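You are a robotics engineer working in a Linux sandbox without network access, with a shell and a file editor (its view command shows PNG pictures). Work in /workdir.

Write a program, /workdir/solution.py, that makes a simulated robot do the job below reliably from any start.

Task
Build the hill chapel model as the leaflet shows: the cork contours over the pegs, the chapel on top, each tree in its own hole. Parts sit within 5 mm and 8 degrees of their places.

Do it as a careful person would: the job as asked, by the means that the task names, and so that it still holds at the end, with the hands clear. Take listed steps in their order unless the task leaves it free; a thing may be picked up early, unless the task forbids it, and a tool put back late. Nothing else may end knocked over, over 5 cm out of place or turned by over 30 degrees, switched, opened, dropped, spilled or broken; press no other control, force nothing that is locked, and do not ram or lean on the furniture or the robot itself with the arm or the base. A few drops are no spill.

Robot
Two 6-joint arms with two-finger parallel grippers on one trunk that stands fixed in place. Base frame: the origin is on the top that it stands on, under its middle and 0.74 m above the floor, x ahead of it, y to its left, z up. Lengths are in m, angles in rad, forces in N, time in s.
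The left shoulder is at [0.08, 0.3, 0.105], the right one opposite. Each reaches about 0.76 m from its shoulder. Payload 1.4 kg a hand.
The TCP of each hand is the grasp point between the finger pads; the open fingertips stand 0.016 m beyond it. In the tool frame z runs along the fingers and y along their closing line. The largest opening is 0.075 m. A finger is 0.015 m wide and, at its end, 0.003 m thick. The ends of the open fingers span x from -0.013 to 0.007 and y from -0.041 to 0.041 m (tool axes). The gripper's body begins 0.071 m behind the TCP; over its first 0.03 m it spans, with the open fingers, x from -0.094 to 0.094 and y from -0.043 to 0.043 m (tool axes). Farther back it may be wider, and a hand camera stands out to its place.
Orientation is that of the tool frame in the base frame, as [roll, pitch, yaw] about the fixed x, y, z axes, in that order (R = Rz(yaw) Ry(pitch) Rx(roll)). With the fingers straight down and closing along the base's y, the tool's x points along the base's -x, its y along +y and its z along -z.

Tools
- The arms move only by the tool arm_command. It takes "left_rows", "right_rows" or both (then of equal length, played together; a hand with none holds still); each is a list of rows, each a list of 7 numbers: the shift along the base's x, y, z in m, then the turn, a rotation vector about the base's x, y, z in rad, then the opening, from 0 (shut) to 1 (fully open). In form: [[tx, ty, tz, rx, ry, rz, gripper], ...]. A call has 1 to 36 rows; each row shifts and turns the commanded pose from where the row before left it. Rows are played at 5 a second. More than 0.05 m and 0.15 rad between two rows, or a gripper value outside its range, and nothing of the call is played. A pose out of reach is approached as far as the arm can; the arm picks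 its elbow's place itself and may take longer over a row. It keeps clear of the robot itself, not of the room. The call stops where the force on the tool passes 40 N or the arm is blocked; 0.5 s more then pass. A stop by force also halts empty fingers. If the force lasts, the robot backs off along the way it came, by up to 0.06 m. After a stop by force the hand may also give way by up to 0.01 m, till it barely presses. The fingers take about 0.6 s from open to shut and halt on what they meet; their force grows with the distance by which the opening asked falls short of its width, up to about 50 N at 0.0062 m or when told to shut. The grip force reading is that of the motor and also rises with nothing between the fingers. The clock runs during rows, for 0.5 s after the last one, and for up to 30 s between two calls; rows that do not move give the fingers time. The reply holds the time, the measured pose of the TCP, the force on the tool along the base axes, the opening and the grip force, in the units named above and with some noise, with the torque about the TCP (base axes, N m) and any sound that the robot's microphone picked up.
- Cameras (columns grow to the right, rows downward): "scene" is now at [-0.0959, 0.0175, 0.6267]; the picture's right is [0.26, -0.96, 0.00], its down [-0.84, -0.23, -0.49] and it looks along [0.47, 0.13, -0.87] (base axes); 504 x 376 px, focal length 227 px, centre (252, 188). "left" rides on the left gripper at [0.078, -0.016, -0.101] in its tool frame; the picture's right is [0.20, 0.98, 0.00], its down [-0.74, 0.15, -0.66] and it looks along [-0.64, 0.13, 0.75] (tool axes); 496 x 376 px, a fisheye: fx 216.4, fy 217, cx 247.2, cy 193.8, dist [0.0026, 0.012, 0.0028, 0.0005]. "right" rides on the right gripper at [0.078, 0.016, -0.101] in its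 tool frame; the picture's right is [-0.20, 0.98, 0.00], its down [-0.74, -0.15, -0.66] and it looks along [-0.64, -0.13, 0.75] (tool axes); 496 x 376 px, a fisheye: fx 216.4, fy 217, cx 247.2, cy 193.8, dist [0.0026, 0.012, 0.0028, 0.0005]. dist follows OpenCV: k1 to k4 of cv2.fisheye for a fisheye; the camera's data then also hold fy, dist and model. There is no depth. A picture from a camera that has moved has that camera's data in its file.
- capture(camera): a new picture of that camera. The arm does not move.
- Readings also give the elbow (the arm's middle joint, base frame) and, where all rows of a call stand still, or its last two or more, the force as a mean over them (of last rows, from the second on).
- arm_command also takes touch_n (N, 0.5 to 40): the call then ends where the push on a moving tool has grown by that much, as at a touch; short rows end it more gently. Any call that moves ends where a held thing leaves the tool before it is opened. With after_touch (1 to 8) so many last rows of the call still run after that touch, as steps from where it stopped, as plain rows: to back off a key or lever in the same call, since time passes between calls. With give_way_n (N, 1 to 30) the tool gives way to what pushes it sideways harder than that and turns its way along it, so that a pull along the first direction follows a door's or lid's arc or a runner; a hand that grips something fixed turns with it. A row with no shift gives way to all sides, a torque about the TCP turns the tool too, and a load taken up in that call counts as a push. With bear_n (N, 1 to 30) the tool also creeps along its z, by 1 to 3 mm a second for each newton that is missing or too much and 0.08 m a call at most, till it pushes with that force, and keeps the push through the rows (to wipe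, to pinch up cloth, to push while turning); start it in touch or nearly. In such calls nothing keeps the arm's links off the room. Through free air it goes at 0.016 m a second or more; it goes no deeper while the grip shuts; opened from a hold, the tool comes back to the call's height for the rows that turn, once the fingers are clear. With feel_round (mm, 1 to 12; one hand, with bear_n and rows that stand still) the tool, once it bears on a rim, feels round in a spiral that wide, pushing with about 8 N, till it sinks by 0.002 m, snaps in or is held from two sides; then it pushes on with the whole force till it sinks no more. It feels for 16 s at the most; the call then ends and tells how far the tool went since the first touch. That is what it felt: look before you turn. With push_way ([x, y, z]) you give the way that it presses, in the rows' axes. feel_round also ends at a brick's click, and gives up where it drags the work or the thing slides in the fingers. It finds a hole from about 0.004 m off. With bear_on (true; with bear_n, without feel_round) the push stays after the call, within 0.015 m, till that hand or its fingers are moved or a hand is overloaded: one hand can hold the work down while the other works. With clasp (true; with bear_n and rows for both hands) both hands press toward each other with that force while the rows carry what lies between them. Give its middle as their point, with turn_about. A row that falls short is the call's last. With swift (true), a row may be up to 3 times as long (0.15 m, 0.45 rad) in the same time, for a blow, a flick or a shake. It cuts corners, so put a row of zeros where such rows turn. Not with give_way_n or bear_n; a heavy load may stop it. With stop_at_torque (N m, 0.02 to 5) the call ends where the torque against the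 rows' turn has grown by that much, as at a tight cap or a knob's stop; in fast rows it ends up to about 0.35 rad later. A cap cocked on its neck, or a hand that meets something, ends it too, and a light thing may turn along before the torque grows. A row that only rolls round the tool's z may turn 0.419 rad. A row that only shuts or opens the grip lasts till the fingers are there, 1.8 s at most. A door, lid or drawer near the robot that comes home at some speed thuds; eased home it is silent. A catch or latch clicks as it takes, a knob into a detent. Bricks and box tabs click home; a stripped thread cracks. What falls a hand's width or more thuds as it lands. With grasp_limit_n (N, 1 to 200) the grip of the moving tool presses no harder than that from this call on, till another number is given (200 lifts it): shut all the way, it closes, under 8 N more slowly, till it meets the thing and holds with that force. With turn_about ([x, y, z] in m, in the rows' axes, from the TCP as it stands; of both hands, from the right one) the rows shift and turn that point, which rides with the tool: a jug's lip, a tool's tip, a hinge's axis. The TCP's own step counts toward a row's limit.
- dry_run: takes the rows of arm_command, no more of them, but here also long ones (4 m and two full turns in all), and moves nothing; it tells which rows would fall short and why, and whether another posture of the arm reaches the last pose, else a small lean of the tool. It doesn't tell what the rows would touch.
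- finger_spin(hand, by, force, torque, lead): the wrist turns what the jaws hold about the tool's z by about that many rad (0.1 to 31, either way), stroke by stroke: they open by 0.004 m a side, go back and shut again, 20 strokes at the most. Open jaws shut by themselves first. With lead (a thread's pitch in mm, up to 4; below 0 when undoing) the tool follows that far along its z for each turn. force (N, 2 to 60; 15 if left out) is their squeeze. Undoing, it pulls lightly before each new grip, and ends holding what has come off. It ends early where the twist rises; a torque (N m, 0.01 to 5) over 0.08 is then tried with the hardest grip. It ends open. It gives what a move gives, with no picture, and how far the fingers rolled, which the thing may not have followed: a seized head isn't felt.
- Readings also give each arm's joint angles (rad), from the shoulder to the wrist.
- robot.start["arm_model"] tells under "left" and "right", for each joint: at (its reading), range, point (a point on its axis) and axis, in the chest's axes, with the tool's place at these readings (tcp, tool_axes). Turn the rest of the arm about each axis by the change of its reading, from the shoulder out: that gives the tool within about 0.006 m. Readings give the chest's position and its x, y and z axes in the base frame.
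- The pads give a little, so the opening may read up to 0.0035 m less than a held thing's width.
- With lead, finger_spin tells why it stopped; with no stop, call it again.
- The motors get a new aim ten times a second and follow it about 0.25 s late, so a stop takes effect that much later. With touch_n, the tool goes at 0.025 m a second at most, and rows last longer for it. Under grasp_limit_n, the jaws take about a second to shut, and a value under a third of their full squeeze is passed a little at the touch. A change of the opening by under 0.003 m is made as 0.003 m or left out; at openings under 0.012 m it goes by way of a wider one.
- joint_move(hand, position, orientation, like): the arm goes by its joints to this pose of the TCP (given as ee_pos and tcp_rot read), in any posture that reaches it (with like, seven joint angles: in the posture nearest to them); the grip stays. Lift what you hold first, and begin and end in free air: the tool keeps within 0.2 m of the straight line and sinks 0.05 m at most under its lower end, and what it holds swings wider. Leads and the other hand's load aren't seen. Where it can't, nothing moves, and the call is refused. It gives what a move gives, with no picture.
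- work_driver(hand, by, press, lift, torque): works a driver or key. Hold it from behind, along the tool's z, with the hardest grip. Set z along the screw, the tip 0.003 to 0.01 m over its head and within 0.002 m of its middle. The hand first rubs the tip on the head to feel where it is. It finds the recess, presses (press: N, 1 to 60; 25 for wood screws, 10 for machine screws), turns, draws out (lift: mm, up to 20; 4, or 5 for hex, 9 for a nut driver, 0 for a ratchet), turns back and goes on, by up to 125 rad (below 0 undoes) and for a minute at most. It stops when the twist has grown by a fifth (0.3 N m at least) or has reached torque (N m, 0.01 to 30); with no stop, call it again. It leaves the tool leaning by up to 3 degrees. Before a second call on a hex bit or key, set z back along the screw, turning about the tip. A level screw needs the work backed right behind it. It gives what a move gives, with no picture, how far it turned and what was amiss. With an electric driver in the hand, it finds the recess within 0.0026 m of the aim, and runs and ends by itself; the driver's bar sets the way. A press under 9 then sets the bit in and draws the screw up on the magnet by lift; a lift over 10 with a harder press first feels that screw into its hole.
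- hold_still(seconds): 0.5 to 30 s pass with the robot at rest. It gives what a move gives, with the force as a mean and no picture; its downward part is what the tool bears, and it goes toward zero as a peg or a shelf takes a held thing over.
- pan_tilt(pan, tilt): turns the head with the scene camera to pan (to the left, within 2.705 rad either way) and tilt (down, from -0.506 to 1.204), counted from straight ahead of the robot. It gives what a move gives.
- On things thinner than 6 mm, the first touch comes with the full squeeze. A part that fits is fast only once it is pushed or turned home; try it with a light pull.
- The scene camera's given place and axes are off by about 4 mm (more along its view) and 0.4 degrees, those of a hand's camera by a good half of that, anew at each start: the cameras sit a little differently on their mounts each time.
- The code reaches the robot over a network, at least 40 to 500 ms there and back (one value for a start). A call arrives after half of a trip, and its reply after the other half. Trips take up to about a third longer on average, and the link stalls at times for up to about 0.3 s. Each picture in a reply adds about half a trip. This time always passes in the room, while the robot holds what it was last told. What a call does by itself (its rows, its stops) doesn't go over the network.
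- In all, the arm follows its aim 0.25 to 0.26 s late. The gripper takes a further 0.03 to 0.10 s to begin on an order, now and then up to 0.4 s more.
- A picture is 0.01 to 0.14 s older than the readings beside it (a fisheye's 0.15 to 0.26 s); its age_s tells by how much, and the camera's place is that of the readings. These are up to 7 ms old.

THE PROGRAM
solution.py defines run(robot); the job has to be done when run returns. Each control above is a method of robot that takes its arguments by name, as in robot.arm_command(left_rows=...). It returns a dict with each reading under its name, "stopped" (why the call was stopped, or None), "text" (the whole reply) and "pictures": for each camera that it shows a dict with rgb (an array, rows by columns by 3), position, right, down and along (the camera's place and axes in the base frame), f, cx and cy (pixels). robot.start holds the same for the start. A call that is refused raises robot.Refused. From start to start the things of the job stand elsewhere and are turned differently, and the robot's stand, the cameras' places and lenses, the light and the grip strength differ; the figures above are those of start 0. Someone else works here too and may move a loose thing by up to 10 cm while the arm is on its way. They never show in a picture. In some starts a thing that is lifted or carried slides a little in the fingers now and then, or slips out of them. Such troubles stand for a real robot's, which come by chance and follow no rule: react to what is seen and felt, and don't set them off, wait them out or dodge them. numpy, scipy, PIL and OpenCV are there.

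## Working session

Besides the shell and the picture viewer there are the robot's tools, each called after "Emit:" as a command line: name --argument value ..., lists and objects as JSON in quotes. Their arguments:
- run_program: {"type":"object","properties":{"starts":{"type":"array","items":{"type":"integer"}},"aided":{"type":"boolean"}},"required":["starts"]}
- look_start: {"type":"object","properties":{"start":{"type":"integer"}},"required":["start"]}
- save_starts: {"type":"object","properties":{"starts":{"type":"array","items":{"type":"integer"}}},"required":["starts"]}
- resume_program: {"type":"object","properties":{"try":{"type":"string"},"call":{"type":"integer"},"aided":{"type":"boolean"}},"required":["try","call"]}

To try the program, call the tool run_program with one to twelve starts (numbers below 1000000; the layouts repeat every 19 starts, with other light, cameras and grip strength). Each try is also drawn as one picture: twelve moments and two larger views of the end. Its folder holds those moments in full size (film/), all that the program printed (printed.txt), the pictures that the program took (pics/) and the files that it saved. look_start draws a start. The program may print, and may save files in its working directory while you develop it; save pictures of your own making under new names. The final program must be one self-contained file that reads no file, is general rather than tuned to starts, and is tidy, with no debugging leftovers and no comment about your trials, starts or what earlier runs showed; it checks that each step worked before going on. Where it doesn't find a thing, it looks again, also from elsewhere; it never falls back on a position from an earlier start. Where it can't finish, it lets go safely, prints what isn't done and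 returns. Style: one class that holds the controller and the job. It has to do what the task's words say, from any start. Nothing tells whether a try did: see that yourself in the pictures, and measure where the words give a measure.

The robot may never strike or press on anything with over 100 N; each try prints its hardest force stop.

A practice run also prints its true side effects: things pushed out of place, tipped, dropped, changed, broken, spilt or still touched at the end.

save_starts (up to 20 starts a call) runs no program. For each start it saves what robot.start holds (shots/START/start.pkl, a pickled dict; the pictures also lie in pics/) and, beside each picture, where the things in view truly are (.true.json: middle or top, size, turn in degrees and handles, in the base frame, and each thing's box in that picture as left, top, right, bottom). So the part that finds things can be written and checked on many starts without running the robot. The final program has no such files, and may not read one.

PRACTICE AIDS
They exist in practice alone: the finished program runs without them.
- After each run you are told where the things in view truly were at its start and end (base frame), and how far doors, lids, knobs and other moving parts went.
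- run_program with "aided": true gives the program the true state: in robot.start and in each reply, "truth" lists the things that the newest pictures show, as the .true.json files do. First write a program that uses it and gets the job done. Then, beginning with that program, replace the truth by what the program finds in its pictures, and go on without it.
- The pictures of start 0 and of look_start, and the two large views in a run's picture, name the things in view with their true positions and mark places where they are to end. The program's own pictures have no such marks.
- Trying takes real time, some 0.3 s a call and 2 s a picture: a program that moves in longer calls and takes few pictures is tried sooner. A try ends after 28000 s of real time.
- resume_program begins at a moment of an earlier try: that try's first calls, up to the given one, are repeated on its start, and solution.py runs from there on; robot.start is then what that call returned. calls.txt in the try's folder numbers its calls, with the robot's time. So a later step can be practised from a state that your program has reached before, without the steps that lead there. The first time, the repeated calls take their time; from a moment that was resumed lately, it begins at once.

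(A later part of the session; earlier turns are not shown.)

```bash
cd /workdir/src; cat d_class.py e_move.py
```

```text
class ChapelBuilder:
    """Sees, plans and moves the two arms to build the model."""

    def __init__(self, robot):
        self.robot, self.state, self.spread = robot, np.zeros(0), np.zeros((0, 0))
        self.arms = [self.new_arm(name) for name in SIDES]
        head = self.new_node("head", None, given_pose(robot.start["pictures"]["scene"]), [0] * 6)
        self.scene = self.new_node("scene", head, np.eye(4), [0.004] * 3 + [0.007] * 3 + [0.3] * 3)
        self.things = {}
        for name in ["baseboard", "leaflet", *OUTLINES, "rack", *RACK_ROW, "tower", "spire", "nave"]:
            kind = name.split()[0]
            self.things[name] = self.new_node(name, None, None, [0] * 6, kind=kind, shape=SHAPES[kind], sure=False, missed=0, sought=0)
        self.board, self.rack, self.stages = self.things["baseboard"], self.things["rack"], stages()
        self.table, self.bare, self.care = None, None, 1.0
        self.read(robot.start)

    # ------------------------------------------------------------------------------- the estimate

    def new_node(self, name, parent, T, sigmas, **fields):
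        """A frame that rides on a parent (None: the table), with its errors in the filter's state."""
        block = slice(len(self.state), len(self.state) + len(sigmas))
        self.state, self.spread = np.pad(self.state, (0, len(sigmas))), np.pad(self.spread, (0, len(sigmas)))
        self.spread[block, block] = np.diag(np.square(sigmas))
        return Record(name=name, parent=parent, T=T, block=block, **fields)

    def new_arm(self, name):
        """Each joint's reading errs by an offset, by sag under load, by play and by a drifting rest."""
        start = self.robot.start
        foot = self.new_node("foot", None, shift(0.06, 0.3 * SIDES[name]), [0.007] * 3 + [0.015] * 3)
        tool = pose(Rotation.from_euler("xyz", start[name + "_tcp_rot"]).as_matrix(), start[name + "_ee_pos"])
        q = joint_angles(inverse(foot.T) @ tool)
        arm = self.new_node(name, foot, None, np.r_[[0.04] * 6, 0, 0.002, 0.003, 0.01, 0.01, 0.01, [0.002] * 6, DRIFT],
                            side=SIDES[name], q=q, command=q, parked=np.array([q[0], -0.3, 1.12, 1.5, 0, 0]), held=None,
                            grip=FULL_OPENING, play=np.zeros(6), bias=np.zeros(6), friction=np.ones(6), fumbles=[])
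        arm.camera = self.new_node(name, arm, inverse(tool) @ given_pose(start["pictures"][name]),
                                   [0.002] * 3 + [0.006] * 3 + [0.5, 0.5, 0.3])
        return arm

    def read(self, reply):
        for arm in self.arms:
            tool = pose(Rotation.from_euler("xyz", reply[arm.name + "_tcp_rot"]).as_matrix(), reply[arm.name + "_ee_pos"])
            self.note_motion(arm, tool)
            arm.opening = reply[arm.name + "_opening"]

    def note_motion(self, arm, tool):
        """Take a new reading of the tool's pose; the drifting part of the error fades as the arm moves."""
        q = joint_angles(inverse(arm.parent.T) @ tool)
        drift = slice(arm.block.stop - 6, arm.block.stop)
        fade = np.exp(-abs(q - arm.q).sum() / 0.4)
        self.state[drift] *= fade
        self.spread[drift] *= fade
        self.spread[:, drift] *= fade
        self.spread[drift, drift] += np.diag((1 - fade ** 2) * DRIFT ** 2)
        arm.play, arm.q = np.clip(arm.play + (q - arm.q) / 0.004, -1, 1), q
        arm.causes = np.array([np.ones(6), gravity_torques(q), arm.play, np.ones(6)])

    def joint_errors(self, arm, state):
        return (state[arm.block].reshape(4, 6) * arm.causes).sum(0)

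    def placement(self, node, state):
        """A node's pose, and the twist that it gets from a change of the state."""
        if node is None:
            return np.eye(4), np.zeros((6, len(state)))
        base, twists = self.placement(node.parent, state)
        if node in self.arms:
            frames = base @ links(node.q + self.joint_errors(node, state))
            twists[:, node.block] = (joint_twists(frames)[:, None] * node.causes).reshape(6, -1)
            return frames[-1], twists
        T = base @ nudged(node.T, state[node.block])
        twists[:, node.block][:, :6] = lever(base[:3, :3], T[:3, 3])
        return T, twists

    def where(self, node):
        return self.placement(node, self.state)[0]

    def put_node(self, node, parent, T, sigmas):
        """Start afresh with a node at pose T on a parent; it is fixed along the axes without doubt."""
        node.parent, node.T, node.sure, node.freedom = parent, T, True, np.greater(sigmas, 0)
        self.state[node.block] = self.spread[node.block] = self.spread[:, node.block] = 0
        self.loosen(node, sigmas)

    def loosened(self, spread, node, sigmas):
        """The spread with more doubt about an arm's joints or a thing's pose; a held one turns about the pads."""
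        spread, last, causes = spread.copy(), slice(node.block.stop - 6, node.block.stop), np.diag(sigmas)
        if node.parent in self.arms:
            causes = lever(np.eye(3), 0.008 * Z - node.T[:3, 3]) @ causes
        spread[last, last] += causes @ causes.T
        return spread

    def loosen(self, node, sigmas):
        self.spread = self.loosened(self.spread, node, sigmas)

    def relative(self, node, parent):
        return inverse(self.where(parent)) @ self.where(node)

    def arm_solids(self, arm, q, opening):
        """Fingers, hand and links for joint readings q."""
        frames = np.moveaxis(self.where(arm.parent) @ links(q + self.joint_errors(arm, self.state)), -3, 0)
        parts = [(FINGERS[side], frames[-1] @ shift(y=side * opening / 2)) for side in FINGERS]
        parts += [(HANDS[arm.side], frames[-1]), *zip(LINK_SHAPES[::-1], frames[3::-1])]
        return [Record(shape=body, T=T) for body, T in parts]

    def robot_solids(self, without=None, parked=False):
        solids = [solid for arm in self.arms if arm is not without
                  for solid in self.arm_solids(arm, arm.parked if parked else arm.q, arm.opening)]
        return solids + [Record(shape=STAND, T=np.eye(4))]

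    def solids(self, things):
        return [Record(shape=thing.shape, T=self.where(thing)) for thing in things]

    def is_mounted(self, thing):
        return any(seat.part is thing for stage in self.stages for seat in stage)

    def sure_things(self):
        return [thing for thing in self.things.values() if thing.sure and getattr(thing.parent, "sure", True)]

    # ------------------------------------------------------------------------------------- seeing

    def fit(self, data, camera, things, spread):
        """The state and spread that a picture leads to, and how well each thing then agrees with it."""
        pic, state, arm = picture(data, self.table), self.state, camera.parent
        focal, centre = pic.focal, pic.centre
        carried = [(thing, thing.shape, np.eye(4)) for thing in things]
        blockers = self.robot_solids(without=arm)
        if arm in self.arms:
            carried += [(arm, FINGERS[side], shift(y=side * arm.opening / 2)) for side in FINGERS]
            carried += [(arm, HANDS[arm.side], np.eye(4))]
            blockers += self.arm_solids(arm, arm.q, arm.opening)[-2:]
        edged = [item for item in carried if item[1].slack and not (item[0] is arm and arm.held)]
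        hiding = [item for item in carried if not item[1].slack or (item[0] is arm and arm.held)]
        for turn in range(9):
            pic.T, camera_twists = self.placement(camera, state)
            lens = state[camera.block][6:]
            pic.centre, pic.focal = centre + lens[:2], focal + lens[2]
            placed = [self.placement(node, state) for node, _, _ in edged]
            targets = [Record(shape=body, T=T @ offset) for (_, body, offset), (T, _) in zip(edged, placed)]
            pic.blockers = blockers + [Record(shape=body, T=self.placement(node, state)[0] @ offset)
                                       for node, body, offset in hiding]
            edges = expected_edges(pic, targets, pic.blockers)
            rows = np.zeros((len(edges.owner), len(state)))
            for number, (_, twists) in enumerate(placed):
                rows[edges.owner == number] = edges.twist[edges.owner == number] @ (twists - camera_twists)
            rows[:, camera.block][:, 6:] = np.c_[edges.across, (edges.across * (edges.pixel - centre) / focal).sum(1)]
            used = np.flatnonzero(rows.any(0) & (spread.diagonal() > 0))
            rows, prior = rows[:, used], spread[np.ix_(used, used)]
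            doubt = np.sqrt(((rows @ prior) * rows).sum(1) + edges.noise ** 2)
            reach = np.maximum(np.minimum(3 * doubt, 30) * 0.65 ** turn, np.maximum(2, 2.5 * edges.noise))
            errors, clarity = seen_edges(pic, edges, reach)
            weights = clarity / (1 + np.bincount(edges.owner)[edges.owner] / 60)
            pull, information, errors = robust_step(rows, errors, weights, edges.noise, reach, prior, (state - self.state)[used])
            state = self.state + spread[:, used] @ pull
            if turn and (reach <= np.maximum(2, 2.5 * edges.noise)).all():
                break
        spread = spread - spread[:, used] @ np.linalg.solve(np.eye(len(used)) + information @ prior, information) @ spread[used]
        owners = [[node is thing or (thing is self.board and self.is_mounted(node)) for node, _, _ in edged] for thing in things]
        found, expected = np.array(agreement(edges, errors, clarity, len(edged))) @ np.reshape(owners, (-1, len(edged))).T
        names = [thing.name for thing in things]
        pic.T, pic.blockers, pic.edges, pic.errors = self.placement(camera, state)[0], pic.blockers + targets[len(things):], edges, errors * np.where(clarity > 0, 1, np.nan)
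        pic.found, pic.expected = dict(zip(names, found)), dict(zip(names, expected))
        pic.share = {name: (pic.found[name] + 1) / (pic.expected[name] + 1) for name in names}
        return Record(pic=pic, state=state, spread=(spread + spread.T) / 2)

    def absorb(self, data, camera, wanted=None):
        """Correct the estimate by a picture. Things that it shows a little off are followed; those
        that it doesn't show where they should be are no longer sure."""
        things, spread = self.sure_things(), self.spread
        best = self.fit(data, camera, things, spread)
        loose = [thing for thing in things if best.pic.expected[thing.name] > 15 and (thing.parent is not self.board or thing is wanted)]
        doubtful = [thing for thing in loose if best.pic.share[thing.name] < 0.5]
        for _ in range(2 if doubtful else 0):
            wider = self.spread
            for thing in doubtful:
                wider = self.loosened(wider, thing, JOLT * thing.freedom)
            trial = self.fit(data, camera, things, wider)
            better = [thing for thing in doubtful if trial.pic.share[thing.name] > max(0.55, best.pic.share[thing.name] + 0.2)]
            if len(better) == len(doubtful):
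                best, spread = trial, wider
            if len(better) in (0, len(doubtful)):
                break
            doubtful = better
        for thing in loose:
            shortfall = 0.35 * best.pic.expected[thing.name] - best.pic.found[thing.name]
            thing.missed = max(thing.missed + shortfall, 0) if best.pic.share[thing.name] < 0.5 else 0
        lost = [thing for thing in loose if thing.missed > (8 if thing is wanted or thing is self.board else 25)]
        for thing in lost:
            thing.sure, thing.missed = thing.parent in lost, 0
        if lost:
            best = self.fit(data, camera, self.sure_things(), spread)
        self.state, self.spread = best.state, best.spread
        return best.pic

    def snap(self, camera):
        """A picture from a camera that has come to rest."""
        for _ in range(3):
            before, data = self.where(camera), self.robot.capture(camera=camera.name)["pictures"][camera.name]
            if camera is not self.scene:
                self.note_motion(camera.parent, given_pose(data) @ inverse(camera.T))
            if norm(between(before, self.where(camera))[:3]) < 0.003:
                break
        return data

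    def look(self, camera, wanted=None):
        return self.absorb(self.snap(camera), camera, wanted)

    def guesses(self, thing, body, pics, others):
        """Where a lost thing may be: each guess has a parent, a pose, its doubt and a bonus for being likely."""
        sigmas = np.array([0.003 + 0.07 * body.radius] * 3 + [0.12] * 3)
        if thing.parent in self.arms:
            pads = self.where(thing.parent) @ shift(z=0.008)
            turns = [*spin(Y, (-0.5, -0.25, 0, 0.25, 0.5)), *spin(Z, (-0.3, 0.3))]
            return [(thing.parent, pads @ shift(x, 0, z) @ turn @ inverse(pads) @ self.where(thing), JOLT, 0)
                    for x, z, turn in product((-0.008, 0, 0.008), (-0.004, 0.006), turns)]
        turns = np.arange(0, 2 * np.pi / FOLDS.get(thing.kind, 1) - 0.01, np.pi / 18)
        allowed = grown(self.table, min(body.radius, 0.08))
        found = [(None, T, sigmas * FLAT, 0) for T in upright_poses(body, turns, pics, allowed, 8)]
        if thing.T is None:
            return found
        last = self.where(thing)
        found.append((thing.parent, last, JOLT * thing.freedom, 0.1))
        if thing.kind in GRASPS:
            near = allowed & (norm(GRID - last[:2, 3], axis=2) < 0.3)
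            fallen = fallen_poses(body, rests_of(thing.kind), pics, relief_of(others), near, 12)
            found += [(None, T, sigmas * (1, 1, 0.3, 0.6, 0.6, 1.5), -0.1) for T in fallen]
            found += [(self.board, self.goal_of(seat) @ shift(z=z), JOLT / 2, -0.1) for seat in self.open_seats()
                      if seat.kind == thing.kind and self.board.sure for z in np.arange(0, seat.mouth, 0.012)]
        return [(parent, T, doubt, bonus - 0.1 * (norm(T[:2, 3] - last[:2, 3]) > 0.15)) for parent, T, doubt, bonus in found]

    def search(self, thing, pics):
        """Look for a thing, with what rides on it, in pictures; true if it is found."""
        riders = [moved(piece, rider.T) for rider in self.things.values() if rider.parent is thing and rider.sure
                  for piece in rider.shape.pieces]
        body = shape(*thing.shape.pieces, *riders, slack=0.0005) if riders else thing.shape
        others = self.solids(self.sure_things())
        pics = [Record(**{**vars(pic), "blockers": pic.blockers + others}) for pic in pics]
        for pic in pics:
            prepare_search(pic, pic.blockers)

        def tried(parent, T, sigmas, bonus):
            T, found, expected = fit_alone(body, T, sigmas, pics)
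            free = parent or all(gap(body, T[None], other.shape, other.T, 0) > -0.0045 for other in others)
            sunk = sum(distance(other.shape, apply(inverse(other.T) @ T, insides(body))) < -0.002 for other in others)
            new = thing.kind not in FOLDS or novelty(body, T[None], pics)[0] > 0.15
            possible = free and new and np.mean(sunk) < 0.15 and apply(T, body.middle[None])[0, 2] > 0.003
            return Record(parent=parent, T=T, sigmas=sigmas, bonus=bonus, score=(found / (expected + 8) + bonus) * possible)

        fits = sorted((tried(*guess) for guess in self.guesses(thing, body, pics, others)), key=lambda fit: -fit.score)
        half_turn = shift(*body.middle) @ spin(Z, np.pi) @ shift(*-body.middle)
        fits += [tried(None, T, fit.sigmas, fit.bonus) for fit in fits[:3] if not fit.parent for T in (fit.T, fit.T @ half_turn)]
        best = max(fits, key=lambda fit: fit.score, default=None)
        if best and best.sigmas[2] and not best.parent:
            flat = tried(None, laid_down(thing.kind, best.T), JOLT * FLAT, best.bonus + 0.1)
            best = flat if flat.score > best.score else best
        if best and best.score > 0.45:
            if self.board.T is not None and not best.parent:
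                best.T = max(best.T @ likenesses(thing.kind), key=lambda turned: turned[:3, 0] @ self.where(self.board)[:3, 0])
            self.put_node(thing, best.parent, inverse(self.where(best.parent)) @ best.T, 0.6 * best.sigmas)
        return thing.sure

    # ------------------------------------------------------------------------------------- moving

    def readings_for(self, arm, T):
        """The joint readings at which the tool is truly at T."""
        return joint_angles(inverse(self.where(arm.parent)) @ T) - self.joint_errors(arm, self.state)

    def tool_at(self, arm, q):
        return self.where(arm.parent) @ links(q + self.joint_errors(arm, self.state))[..., -1, :, :]

    def drive(self, arm, waypoints, pace=0.012, grip=None, free=True):
        """Go through joint readings, aiming ahead of each joint by its friction, which is learnt
        in free air. True unless the move was stopped."""
        commands, before, senses = [arm.command], arm.q, np.zeros(6)
        for q in waypoints:
            moving = abs(q - before) > 0.0005
            lead = arm.bias + np.sign(q - before) * moving * arm.friction * friction_lags(q)
            commands += [before + lead] * int(abs(q - before).max() > 0.1) + [q + lead]
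            senses, before = np.where(moving, np.sign(q - before), senses), q
        aims = [arm.command]
        for a, b in zip(commands, commands[1:]):
            fine = links(np.linspace(a, b, 9))[:, -1]
            steps = np.array([between(A, B) for A, B in zip(fine, fine[1:])])
            count = 8 * max(norm(steps[:, :3], axis=1).max() / pace, norm(steps[:, 3:], axis=1).max() / 0.13)
            aims += list(np.linspace(a, b, int(count) + 2)[1:])
        aims = np.array(aims + aims[-1:] * (3 if free else 1))
        poses = links(aims)[:, -1]
        arm.grip = arm.grip if grip is None else float(np.clip(grip, 0, FULL_OPENING))
        rows = [[*between(A, B).tolist(), arm.grip / FULL_OPENING] for A, B in zip(poses, poses[1:])]
        for first in range(0, len(rows), 36):
            reply = self.robot.arm_command(**{arm.name + "_rows": rows[first:first + 36]})
            self.read(reply)
            if "measured" in (reply["stopped"] or ""):
                arm.command = arm.q
                return False
            if "out of reach" in reply["text"]:
                arm.command = arm.q + commands[-1] - before
                return False
            if reply["stopped"]:
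                # Other stops leave the aim on the path, as far along as the tool got.
                path = np.linspace(aims[:-1], aims[1:], 20).reshape(-1, 6)
                apart = (links(path)[:, -1] - links(arm.q)[-1]) * (0.1, 0.1, 0.1, 1)
                arm.command = path[norm(apart, axis=(1, 2)).argmin()]
                return False
        arm.command, lags = commands[-1], friction_lags(arm.q)
        surprise = free * abs(senses) * np.clip(arm.command - arm.q - arm.bias - senses * arm.friction * lags, -0.008, 0.008)
        arm.bias += 0.35 * surprise
        arm.friction = np.clip(arm.friction + 0.1 * senses * surprise / lags, 0.6, 1.6)
        return True

    def glide(self, arm, poses, pace=0.016, **options):
        """Move the tool in straight lines through true poses."""
        path = [self.where(arm)]
        for T in poses:
            start, step = path[-1], between(path[-1], T)
            path += [nudged(start, share * step) for share in np.linspace(0, 1, int(norm(step[:3]) / 0.015) + 2)[1:]]
        return self.drive(arm, np.clip(self.readings_for(arm, np.array(path[1:])), LOWEST, HIGHEST), pace, **options)

    def settle(self, arm, T, point, weights, tolerance, tries=3, **options):
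        """Bring the tool to pose T, as judged at a point in its frame. Each joint that moves stops a
        little at random, so only those move that gain more than that. Gives the error that remains."""
        for attempt in range(tries + 1):
            frames = self.where(arm.parent) @ links(arm.q + self.joint_errors(arm, self.state))
            here = frames[-1] @ shift(*point)
            error = weights * between(here, T @ shift(*point))
            effects = weights[:, None] * (lever(np.eye(3), -here[:3, 3]) @ joint_twists(frames))
            effects = effects * np.array(list(product((0, 1), repeat=6)))[:, None]
            steps = np.linalg.solve(effects.swapaxes(1, 2) @ effects + 2e-5 * np.eye(6), (error @ effects)[..., None])
            risks = ((effects @ steps)[..., 0] - error) ** 2 + ((SCATTER * effects) ** 2).sum(2)
            step = steps[risks.sum(1).argmin(), :, 0]
            if norm(error) < tolerance or attempt == tries or not step.any():
                break
            if not self.drive(arm, [np.clip(arm.q + step, LOWEST, HIGHEST)], **options):
                return np.inf
        return norm(error)

    def shove(self, arm, T, point, force):
        """Aim the tool at pose T and bear straight down at a point in its frame, then ease off."""
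        frames = links(arm.q)
        rise = (lever(np.eye(3), -apply(frames[-1], point[None])[0]) @ joint_twists(frames))[2]
        aim = np.clip(self.readings_for(arm, T) - force * rise / STIFFNESS, LOWEST, HIGHEST)
        if self.drive(arm, [aim], 0.008, free=False):
            self.drive(arm, [arm.q], 0.04, free=False)

    def clearance(self, arm, q, opening, solids, load=None, enough=0.02):
        """How far the arm at readings q stays from things, the table and the robot; bulky parts count
        as nearer. load: a shape and its pose in the tool's frame."""
        moving = self.arm_solids(arm, q, opening)
        pairs = list(zip(moving, self.care * np.array([0, 0, 0.004, 0.008, 0.008, 0.008])))
        if load:
            pairs.append((Record(shape=load[0], T=moving[2].T @ load[1]), 0))
        fixed = solids + self.robot_solids(without=arm, parked=True)
        gaps = np.full(len(q), enough)
        for number, (solid, spare) in enumerate(pairs):
            gaps = np.minimum(gaps, apply(solid.T, solid.shape.corners)[..., 2].min(-1) - spare)
            for other in fixed + (moving[-2:] if number not in (3, 4, 5) else []):
                spare_too = spare + (0.008 * self.care if other.shape.slack is None else 2 * other.shape.slack)
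                gaps = np.minimum(gaps, gap(solid.shape, solid.T, other.shape, other.T, enough + spare_too) - spare_too)
        return gaps

    def obstacles(self, *but):
        return self.solids(thing for thing in self.things.values()
                           if thing.T is not None and thing.parent not in self.arms and thing not in but)

    def load_of(self, arm):
        return arm.held and (arm.held.shape, self.relative(arm.held, arm))

    def raised(self, arm, q, height, tuck):
        """Readings that lift the tool to a height, drawn in by tuck or as far as the arm's length asks."""
        T = links(q)[-1]
        inward = min(tuck, max(0, norm(T[:2, 3]) - 0.22)) + np.linspace(0, 0.3, 31)
        options = joint_angles(shift(-inward * np.cos(q[0]), -inward * np.sin(q[0]), max(0, height - T[2, 3])) @ T)
        return np.clip(options[np.argmax(options[:, 2] > 0.6)], LOWEST, HIGHEST)

    def route(self, arm, goal, opening):
        """Waypoints to the readings goal that pass well over everything, or None."""
        things, load = self.obstacles(), self.load_of(arm)
        top = max([PEG_TOP] + [apply(solid.T, solid.shape.corners)[:, 2].max() for solid in things if solid.shape.radius < 0.2])
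        best = (0.0, None)
        for extra, tuck in product((0.06, 0.12, 0.2), (0, 0.07, 0.15)):
            path = [arm.q, *[self.raised(arm, q, top + extra, tuck) for q in (arm.q, goal)], goal]
            if abs(goal - arm.q).max() < 0.35 and (extra, tuck) == (0.06, 0):
                path = [arm.q, goal]
            q = np.vstack([np.linspace(a, b, int(abs(b - a).max() / 0.04) + 2) for a, b in zip(path, path[1:])])
            gaps = self.clearance(arm, q, opening, things, load)
            tools = links(q)[:, -1, :3, 3]
            wanted = np.min([gaps[end] - 0.002 + 0.15 * norm(tools - tools[end], axis=1) for end in (0, -1)], 0)
            margin = (gaps - np.minimum(wanted, 0.018)).min()
            if margin >= 0:
                return path[1:]
            if gaps.min() > best[0]:
                best = (gaps.min(), path[1:])
        return best[1]

    def travel(self, arm, goal, grip=None):
        """Go to the readings goal through free air, with the other arm parked; true on arrival."""
        if goal is not arm.parked and not all(self.park(other) for other in self.arms if other is not arm):
            return False
        path = self.route(arm, goal, max(arm.opening, grip or 0))
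        return path is not None and self.drive(arm, path, 0.04, grip)

    def is_parked(self, arm):
        return abs(arm.q - arm.parked).max() < 0.08

    def park(self, arm):
        return self.is_parked(arm) or self.travel(arm, arm.parked)

    def view(self, arm, target, turn=0.0):
        """Take a picture of a place from well above, with the hand turned so far from facing it."""
        facing = np.arctan2(*(target - self.where(arm.parent)[:3, 3])[1::-1])
        tilt, heading, away = np.array(list(product(np.radians(range(0, 61, 10)), np.radians(range(-90, 91, 15)), (0.17, 0.22, 0.28, 0.35)))).T
        tools = shift(*target) @ spin(Z, facing + heading) @ spin(Y, -tilt) @ FINGERS_DOWN @ shift(z=-away)
        q = self.readings_for(arm, tools)
        costs = abs(heading - turn) + 2 * abs(tilt - 0.4) + 6 * away
        order = [i for i in np.argsort(costs) if leeway(q[i]) > 0.05 and tools[i, 2, 3] > 0.16][:60]
        clear = self.clearance(arm, q[order], FULL_OPENING, self.obstacles(), self.load_of(arm), 0.04) > 0.035 if order else []
        for i in np.array(order, int)[clear][:3]:
            if self.travel(arm, q[i], None if arm.held else FULL_OPENING):
                return self.look(arm.camera)
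        return None
```

```bash
cd /workdir/src; cat e_plan.py
```

```text
    # ----------------------------------------------------------------------------------- planning

    def strain(self, arm, tools, care=1.0):
        """Readings for tool poses, and what it costs the arm to hold them (infinite beyond its reach)."""
        q = self.readings_for(arm, tools)
        slack = leeway(q)
        costs = 0.04 / np.maximum(slack, 0.01) + 0.1 * (q[..., [1, 4, 5]] ** 2).sum(-1) + np.maximum(1.1 - q[..., 2], 0)
        return q, np.where((slack > 0.02 * care * self.care) & (tools[..., 2, 2] < -0.3), costs, np.inf)

    def ways(self, arm, kind, grasps, T, mouth, others, putting, care=1.0):
        """What it costs with each grasp to take a part from pose T or to put it there (infinite if
        the arm can't), and how the part is best turned, by the pads too, or let go above T, for that."""
        body, variants, extras = SHAPES[kind], np.eye(4)[None], np.zeros(1)
        if kind in TREES or (kind in FOLDS and putting):
            variants = likenesses(kind)
            extras = 3.0 * (kind not in TREES) * (np.arange(len(variants)) > 0)
        elif putting and mouth > 0.025:
            drops = np.arange(0, mouth - 0.02, 0.008)
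            variants, extras = shift(z=drops), 12 * drops
        if kind in FOLDS and not putting and not mouth:
            pivot = pose(position=apply(T @ grasps.T, 0.008 * Z[None]).mean(0)[0])
            skews = inverse(T) @ pivot @ spin(Z, SKEWS) @ inverse(pivot) @ T
            variants, extras = (skews[:, None] @ variants).reshape(-1, 4, 4), np.repeat(6 * abs(SKEWS), len(variants))
        variant, number = np.indices((len(variants), len(grasps.T))).reshape(2, -1)
        poses = T @ variants[variant]
        tools, lift = poses @ grasps.T[number], rise(mouth) - putting * variants[variant, 2, 3]
        steps = [tools, backed_off(tools, lift / 2, 0), *[backed_off(tools, lift, RETREAT * share) for share in (0, 0.5, 1)]]
        q, strains = self.strain(arm, np.array(steps), care)
        costs = grasps.cost[number] + extras[variant] + strains.max(0)
        costs += sum(1.5 * np.exp(-(norm(q[0] - fumble, axis=1) / 0.3) ** 2) for fumble in arm.fumbles)
        alive, least = np.flatnonzero(np.isfinite(costs)), np.full(len(costs), 0.008)
        opening = grasps.width[number] + grasps.play[number] * (RELEASE if putting else 2)
        for step in (0, 2, 4, 1, 3):
            if not len(alive):
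                break
            load = (body, inverse(grasps.T[number[alive]])) if step > 2 else None
            hand = self.arm_solids(arm, q[step, alive], opening[alive])[:3]
            own = [gap(part.shape, part.T, body, poses[alive] if putting else T, 0.008) for part in hand]
            gaps = np.min([self.clearance(arm, q[step, alive], opening[alive], others, load, 0.008), *own], 0)
            least[alive] = np.minimum(least[alive], gaps)
            alive = alive[gaps > 0.0025 * care * self.care - 0.0017]
        if len(alive) and not putting:
            alive = alive[self.clearance(arm, q[0, alive], grasps.width[number[alive]], others, None, 0.001) > 0]
        sights = (backed_off(tools, lift, 0) @ arm.camera.T)[alive, :3, 3] - T[:3, 3] - 0.015 * Z
        hidden = cast(others, T[:3, 3] + 0.015 * Z, unit(sights))[0] < norm(sights, axis=1)
        table = np.full(len(costs), np.inf)
        table[alive] = costs[alive] + 0.002 / (least[alive] + 0.002) + 1.5 * hidden * (kind not in OUTLINES)
        table = table.reshape(len(variants), -1)
        return table.min(0), variants[table.argmin(0)]

    def options(self, kind, T, mouth, others, putting):
        """The costs of the ways to take or put a part, by arm and grasp."""
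        return np.array([self.ways(arm, kind, GRASPS[kind], T, mouth, others, putting)[0] for arm in self.arms])

    def goal_of(self, seat):
        return self.where(self.board) @ seat.T

    def seat_of(self, thing):
        return next(seat for stage in self.stages for seat in stage if seat.kind == thing.kind and not seat.part)

    def due_before(self, seat):
        """The parts that will be added to the model before a seat's turn comes."""
        earlier = takewhile(lambda stage: seat not in stage, self.stages)
        return [Record(shape=SHAPES[other.kind], T=self.goal_of(other)) for stage in earlier for other in stage if not other.part]

    def loose_parts(self):
        return [thing for thing in self.sure_things() if thing.kind in GRASPS and thing.parent is None]

    def depth_of(self, thing):
        """How far a part has to be lifted to be clear of pegs and out of holes."""
        if thing.parent is self.rack:
            return 0.016
        heights = apply(self.where(thing), thing.shape.corners)[:, 2]
        if thing.kind in OUTLINES:
            return max(PEG_TOP - heights.min(), 0) if heights.max() > 1.6 * LAYER else 0
        offsets = [(self.relative(thing, self.board)[:3, 3] - seat.T[:3, 3], seat.mouth)
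                   for stage in self.stages for seat in stage if seat.kind == thing.kind]
        return max([0] + [mouth - offset[2] for offset, mouth in offsets if norm(offset[:2]) < 0.004])

    def takes(self, thing):
        return self.options(thing.kind, self.where(thing), self.depth_of(thing), self.obstacles(thing), False)

    def choose(self, seats):
        """Which of a step's open seats to fill next, and with which part, so that the others stay easy."""
        kinds = {seat.kind for seat in seats}
        parts = [thing for thing in self.things.values() if thing.kind in kinds and not self.is_mounted(thing)]
        pairings = [order for order in permutations(parts, len(seats)) if all(a.kind == b.kind for a, b in zip(order, seats))]
        if len(seats) == 1 or any(part.T is None for part in parts):
            return pairings[0][0], seats[0]
        takes, costs, standing = {part.name: self.takes(part) for part in parts}, {}, self.obstacles(*parts)
        for seat in seats:
            filled = [Record(shape=SHAPES[other.kind], T=self.goal_of(other)) for other in seats if other is not seat]
            now, last = [self.options(seat.kind, self.goal_of(seat), seat.mouth, standing + more, True) for more in ([], filled)]
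            for part in parts:
                if part.kind == seat.kind:
                    take, relay = takes[part.name], 4 if part.kind not in TREES else 30
                    first, later = [min((take + put).min(), take.min() + put.min() + relay, 40) for put in (now, last)]
                    costs[part.name, seat.name] = (first, min(later, first + 10))
        return min(((sum(costs[part.name, seat.name][seat is not seats[first]] for part, seat in zip(order, seats)),
                     order[first], seats[first]) for order in pairings for first in range(len(seats))),
                   key=lambda choice: choice[0])[1:]

    def room_at(self, thing, poses, others):
        """How far a part at these poses would be from other things."""
        room = np.full(len(poses), 0.03)
        for other in others + self.robot_solids(parked=True):
            free = np.flatnonzero(room > 0)
            room[free] = np.minimum(room[free], gap(thing.shape, poses[free], other.shape, other.T, 0.03))
        return room

    def resting_places(self, thing, others):
        """Poses for a part on the bare table, and how much room each leaves. A toppled part may stay lying."""
        rests = rests_of(thing.kind)
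        rests = rests[:1] if self.is_upright(thing) else rests[thing.kind in TREES:]
        turns = spin(Z, np.arctan2(*self.where(self.board)[1::-1, 0]) + np.radians(np.arange(0, 360, 30)))
        poses = (shift(*GRID[::6, ::6][self.bare[::6, ::6]].T)[:, None, None] @ turns[:, None] @ rests).reshape(-1, 4, 4)
        poses = poses[grown(self.bare, -0.02)[cells_at(apply(poses, thing.shape.corners[::3]))].all(1)]
        room = self.room_at(thing, poses, others)
        return poses[room > 0.012], room[room > 0.012]

    def is_upright(self, thing):
        return thing.parent is self.rack or self.where(thing)[2, 2] > 0.8

    def ease(self, poses, grasps, costs, count):
        """A quick guess of the least cost of a part's poses, given costs by arm and grasp."""
        found = np.full(len(poses), np.inf)
        for arm, row in zip(self.arms, costs):
            some = cheapest(row, count)
            strains = self.strain(arm, poses[:, None] @ grasps.T[some], 4)[1]
            found = np.minimum(found, (strains + row[some]).min(1, initial=np.inf))
        return found

    def relay(self, thing, seat, grasps, takes, others, waiting=()):
        """Where to set a part down, away from the moves that wait for it, so that it can be taken anew
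        and put on its seat: the cost of it all, that pose, and the cost by arm and grasp of getting it there."""
        later = others + self.due_before(seat)
        puts = self.options(thing.kind, self.goal_of(seat), seat.mouth, later, True)
        poses, room = self.resting_places(thing, later)
        count = 24 if self.is_upright(thing) else 120
        guesses = self.ease(poses, grasps, takes, count) + self.ease(poses, GRASPS[thing.kind], puts, count) + 0.02 / room
        guesses += 2 * norm(poses[:, :3, 3] - self.where(thing)[:3, 3], axis=1)
        for move in waiting:
            for T in [self.where(move.thing)] + ([self.where(move.thing) @ move.tow.end] if move.tow else []):
                guesses[norm((poses - T)[:, :3, 3], axis=1) < 0.26] = np.inf
        best = (np.inf, None, takes + np.inf)
        for attempt in range(30):
            if not np.isfinite(guesses).any() or (attempt > 3 and best[1] is not None):
                break
            T = poses[guesses.argmin()]
            guesses[(norm(poses[:, :3, 3] - T[:3, 3], axis=1) < 0.04) & (poses[:, :3, 0] @ T[:3, 0] > 0.8)] = np.inf
            there = takes + [self.ways(arm, thing.kind, grasps, T, 0, others, True)[0] for arm in self.arms]
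            onward = puts + self.options(thing.kind, T, 0, later, False) if np.isfinite(there).any() else there
            if there.min() + onward.min() < best[0]:
                best = (there.min() + onward.min(), T, there)
        return best

    def plan_carry(self, thing, seat, others, waiting):
        """A move that takes a part to its seat, or to a spot on the table on its way; or None."""
        takes, grasps = self.options(thing.kind, self.where(thing), self.depth_of(thing), others, False), GRASPS[thing.kind]
        puts = self.options(thing.kind, self.goal_of(seat), seat.mouth, others, True)
        costs, spot = takes + puts + (np.inf if waiting else 0), None
        if costs.min() > takes.min() + puts.min() + (2.5 if thing.kind not in TREES else 30):
            cost, T, there = self.relay(thing, seat, grasps, takes, others, waiting)
            if cost < costs.min() + 1:
                costs, spot = there, T
        if np.isinf(costs.min()):
            return None
        number, grasp = np.unravel_index(costs.argmin(), costs.shape)
        return Record(thing=thing, seat=seat, arm=self.arms[number], grasp=pick_out(grasps, [grasp]), spot=spot,
                      hardship=takes[number, grasp], tow=None)

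    def tow_line(self, arm, thing, starts, step, others):
        """The cost and the first and last hook of the best clear way to drag a contour by a step."""
        T = self.where(thing)
        ends = self.ways(arm, thing.kind, HOOKS, shift(*step) @ T, 0, others, False)[0]
        turns = 3 - np.einsum("aij,bij->ab", HOOKS.T[:, :3, :3], HOOKS.T[:, :3, :3])
        costs = starts[:, None] + ends + np.where(turns < 0.25, 3 * turns, np.inf)
        for first, last in zip(*np.unravel_index(cheapest(costs, 12), costs.shape)):
            line = between(T @ HOOKS.T[first], shift(*step) @ T @ HOOKS.T[last])
            q, strains = self.strain(arm, np.array([nudged(T @ HOOKS.T[first], share * line) for share in np.linspace(0, 1, 8)]))
            if np.isfinite(strains).all() and self.clearance(arm, q, 0, others, None, 0.002).min() > 0:
                return costs[first, last], first, last
        return np.inf, None, None

    def plan_tow(self, thing, seat, others):
        """A move that drags a contour by its window to where it is easy to pinch; or None."""
        if thing.kind not in WINDOWED or self.depth_of(thing):
            return None
        T, grasps = self.where(thing), GRASPS[thing.kind]
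        starts = [self.ways(arm, thing.kind, HOOKS, T, 0, others, False)[0] for arm in self.arms]
        steps, poses = towed(thing.shape, T)
        room = np.minimum.accumulate(self.room_at(thing, poses.reshape(-1, 4, 4), others).reshape(poses.shape[:2]), 1)
        safe = (room > min(0.008, self.room_at(thing, T[None], others)[0])) & self.table[cells_at(apply(poses, thing.shape.corners))].all(-1)
        if np.isinf(starts).all() or not safe.any():
            return None
        steps, poses, extras = steps[safe], poses[safe], 4 * norm(steps[safe], axis=1) + 0.02 / np.maximum(room[safe], 0.001)
        puts = self.options(thing.kind, self.goal_of(seat), seat.mouth, others, True)
        puts = np.minimum(puts, puts.min() + grasps.cost + 4)

        def onward(T):
            return (puts + self.options(thing.kind, T, 0, others, False)).min()

        def remoteness(poses):
            return np.min([abs(norm((poses - self.where(arm.parent))[..., :2, 3], axis=-1) - 0.4) for arm in self.arms], 0)

        # Failing a place to pinch it, one that is nearer to the middle of an arm's range will do for now.
        makeshifts = np.where(remoteness(poses) < remoteness(T) - 0.01, 12 + 40 * remoteness(poses), np.inf)
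        guesses, best = extras + np.minimum(self.ease(poses, grasps, puts, len(grasps.T)), makeshifts), (np.inf, None)
        for index in takewhile(lambda index: guesses[index] + 2 * np.min(starts) < best[0], cheapest(guesses, 120)):
            step, cost = steps[index], onward(poses[index])
            if np.isfinite(cost):
                short = shift(*-0.008 * unit(step)) @ poses[index]
                cost = np.mean([min(onward(short @ spin(Z, turn)), cost + 12) for turn in (-0.1, 0.1)])
            cost = min(cost, makeshifts[index])
            for arm, row in zip(self.arms, starts):
                if cost + extras[index] + 2 * row.min() < best[0]:
                    more, first, last = self.tow_line(arm, thing, row, step, others)
                    if cost + extras[index] + more < best[0]:
                        tow = Record(tool=inverse(T) @ shift(*step) @ T @ HOOKS.T[last], end=inverse(T) @ poses[index])
                        best = (cost + extras[index] + more,
                                Record(thing=thing, arm=arm, grasp=pick_out(HOOKS, [first]), tow=tow, hardship=cost - 5))
        return best[1]

    def plan(self, thing, seat, waiting=()):
        """The next move that gets a part toward its seat, or out of the way of the moves that wait
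        for it; if other parts hinder that, the move of one of them. None if there is no such move."""
        near = [other for other in self.loose_parts() if other is not thing and all(move.thing is not other for move in waiting)]
        near.sort(key=lambda other: norm((self.where(other) - self.where(thing))[:3, 3]))
        best = (np.inf, None)
        for hindering in (some for count in range(4 if len(waiting) < 2 else 1) for some in combinations(near[:3], count)):
            others = self.obstacles(thing, *hindering)
            for planner, arguments in ((self.plan_carry, (others, waiting)), (self.plan_tow, (others,))):
                move = planner(thing, seat, *arguments) if best[0] > 4 + len(hindering) else None
                if move and move.hardship + len(hindering) < best[0]:
                    first = self.plan(hindering[0], self.seat_of(hindering[0]), [*waiting, move]) if hindering else move
                    best = min(best, (max(first.hardship, move.hardship) + len(hindering), first), key=lambda pair: pair[0]) if first else best
        return best[1]

    def foresee(self):
        """A move that gets a chapel part out from where the hill would shut it in; or None."""
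        fixed = self.obstacles(*self.loose_parts())
        for part in self.loose_parts():
            if part.kind in ("nave", "tower", "spire"):
                hill = self.due_before(self.seat_of(part))
                if hill and np.isinf(self.options(part.kind, self.where(part), 0, fixed + hill, False)).all():
                    return self.plan(part, self.seat_of(part), [Record(thing=self.board, tow=None)])
        return None

    def next_move(self, thing, seat):
        """The move to make now, with the usual margins or else with narrow ones; or None."""
        for care in (1.0, 0.3):
            self.care = care
            if move := self.foresee() or self.plan(thing, seat):
                return move
        self.care = 1.0
        return None
```

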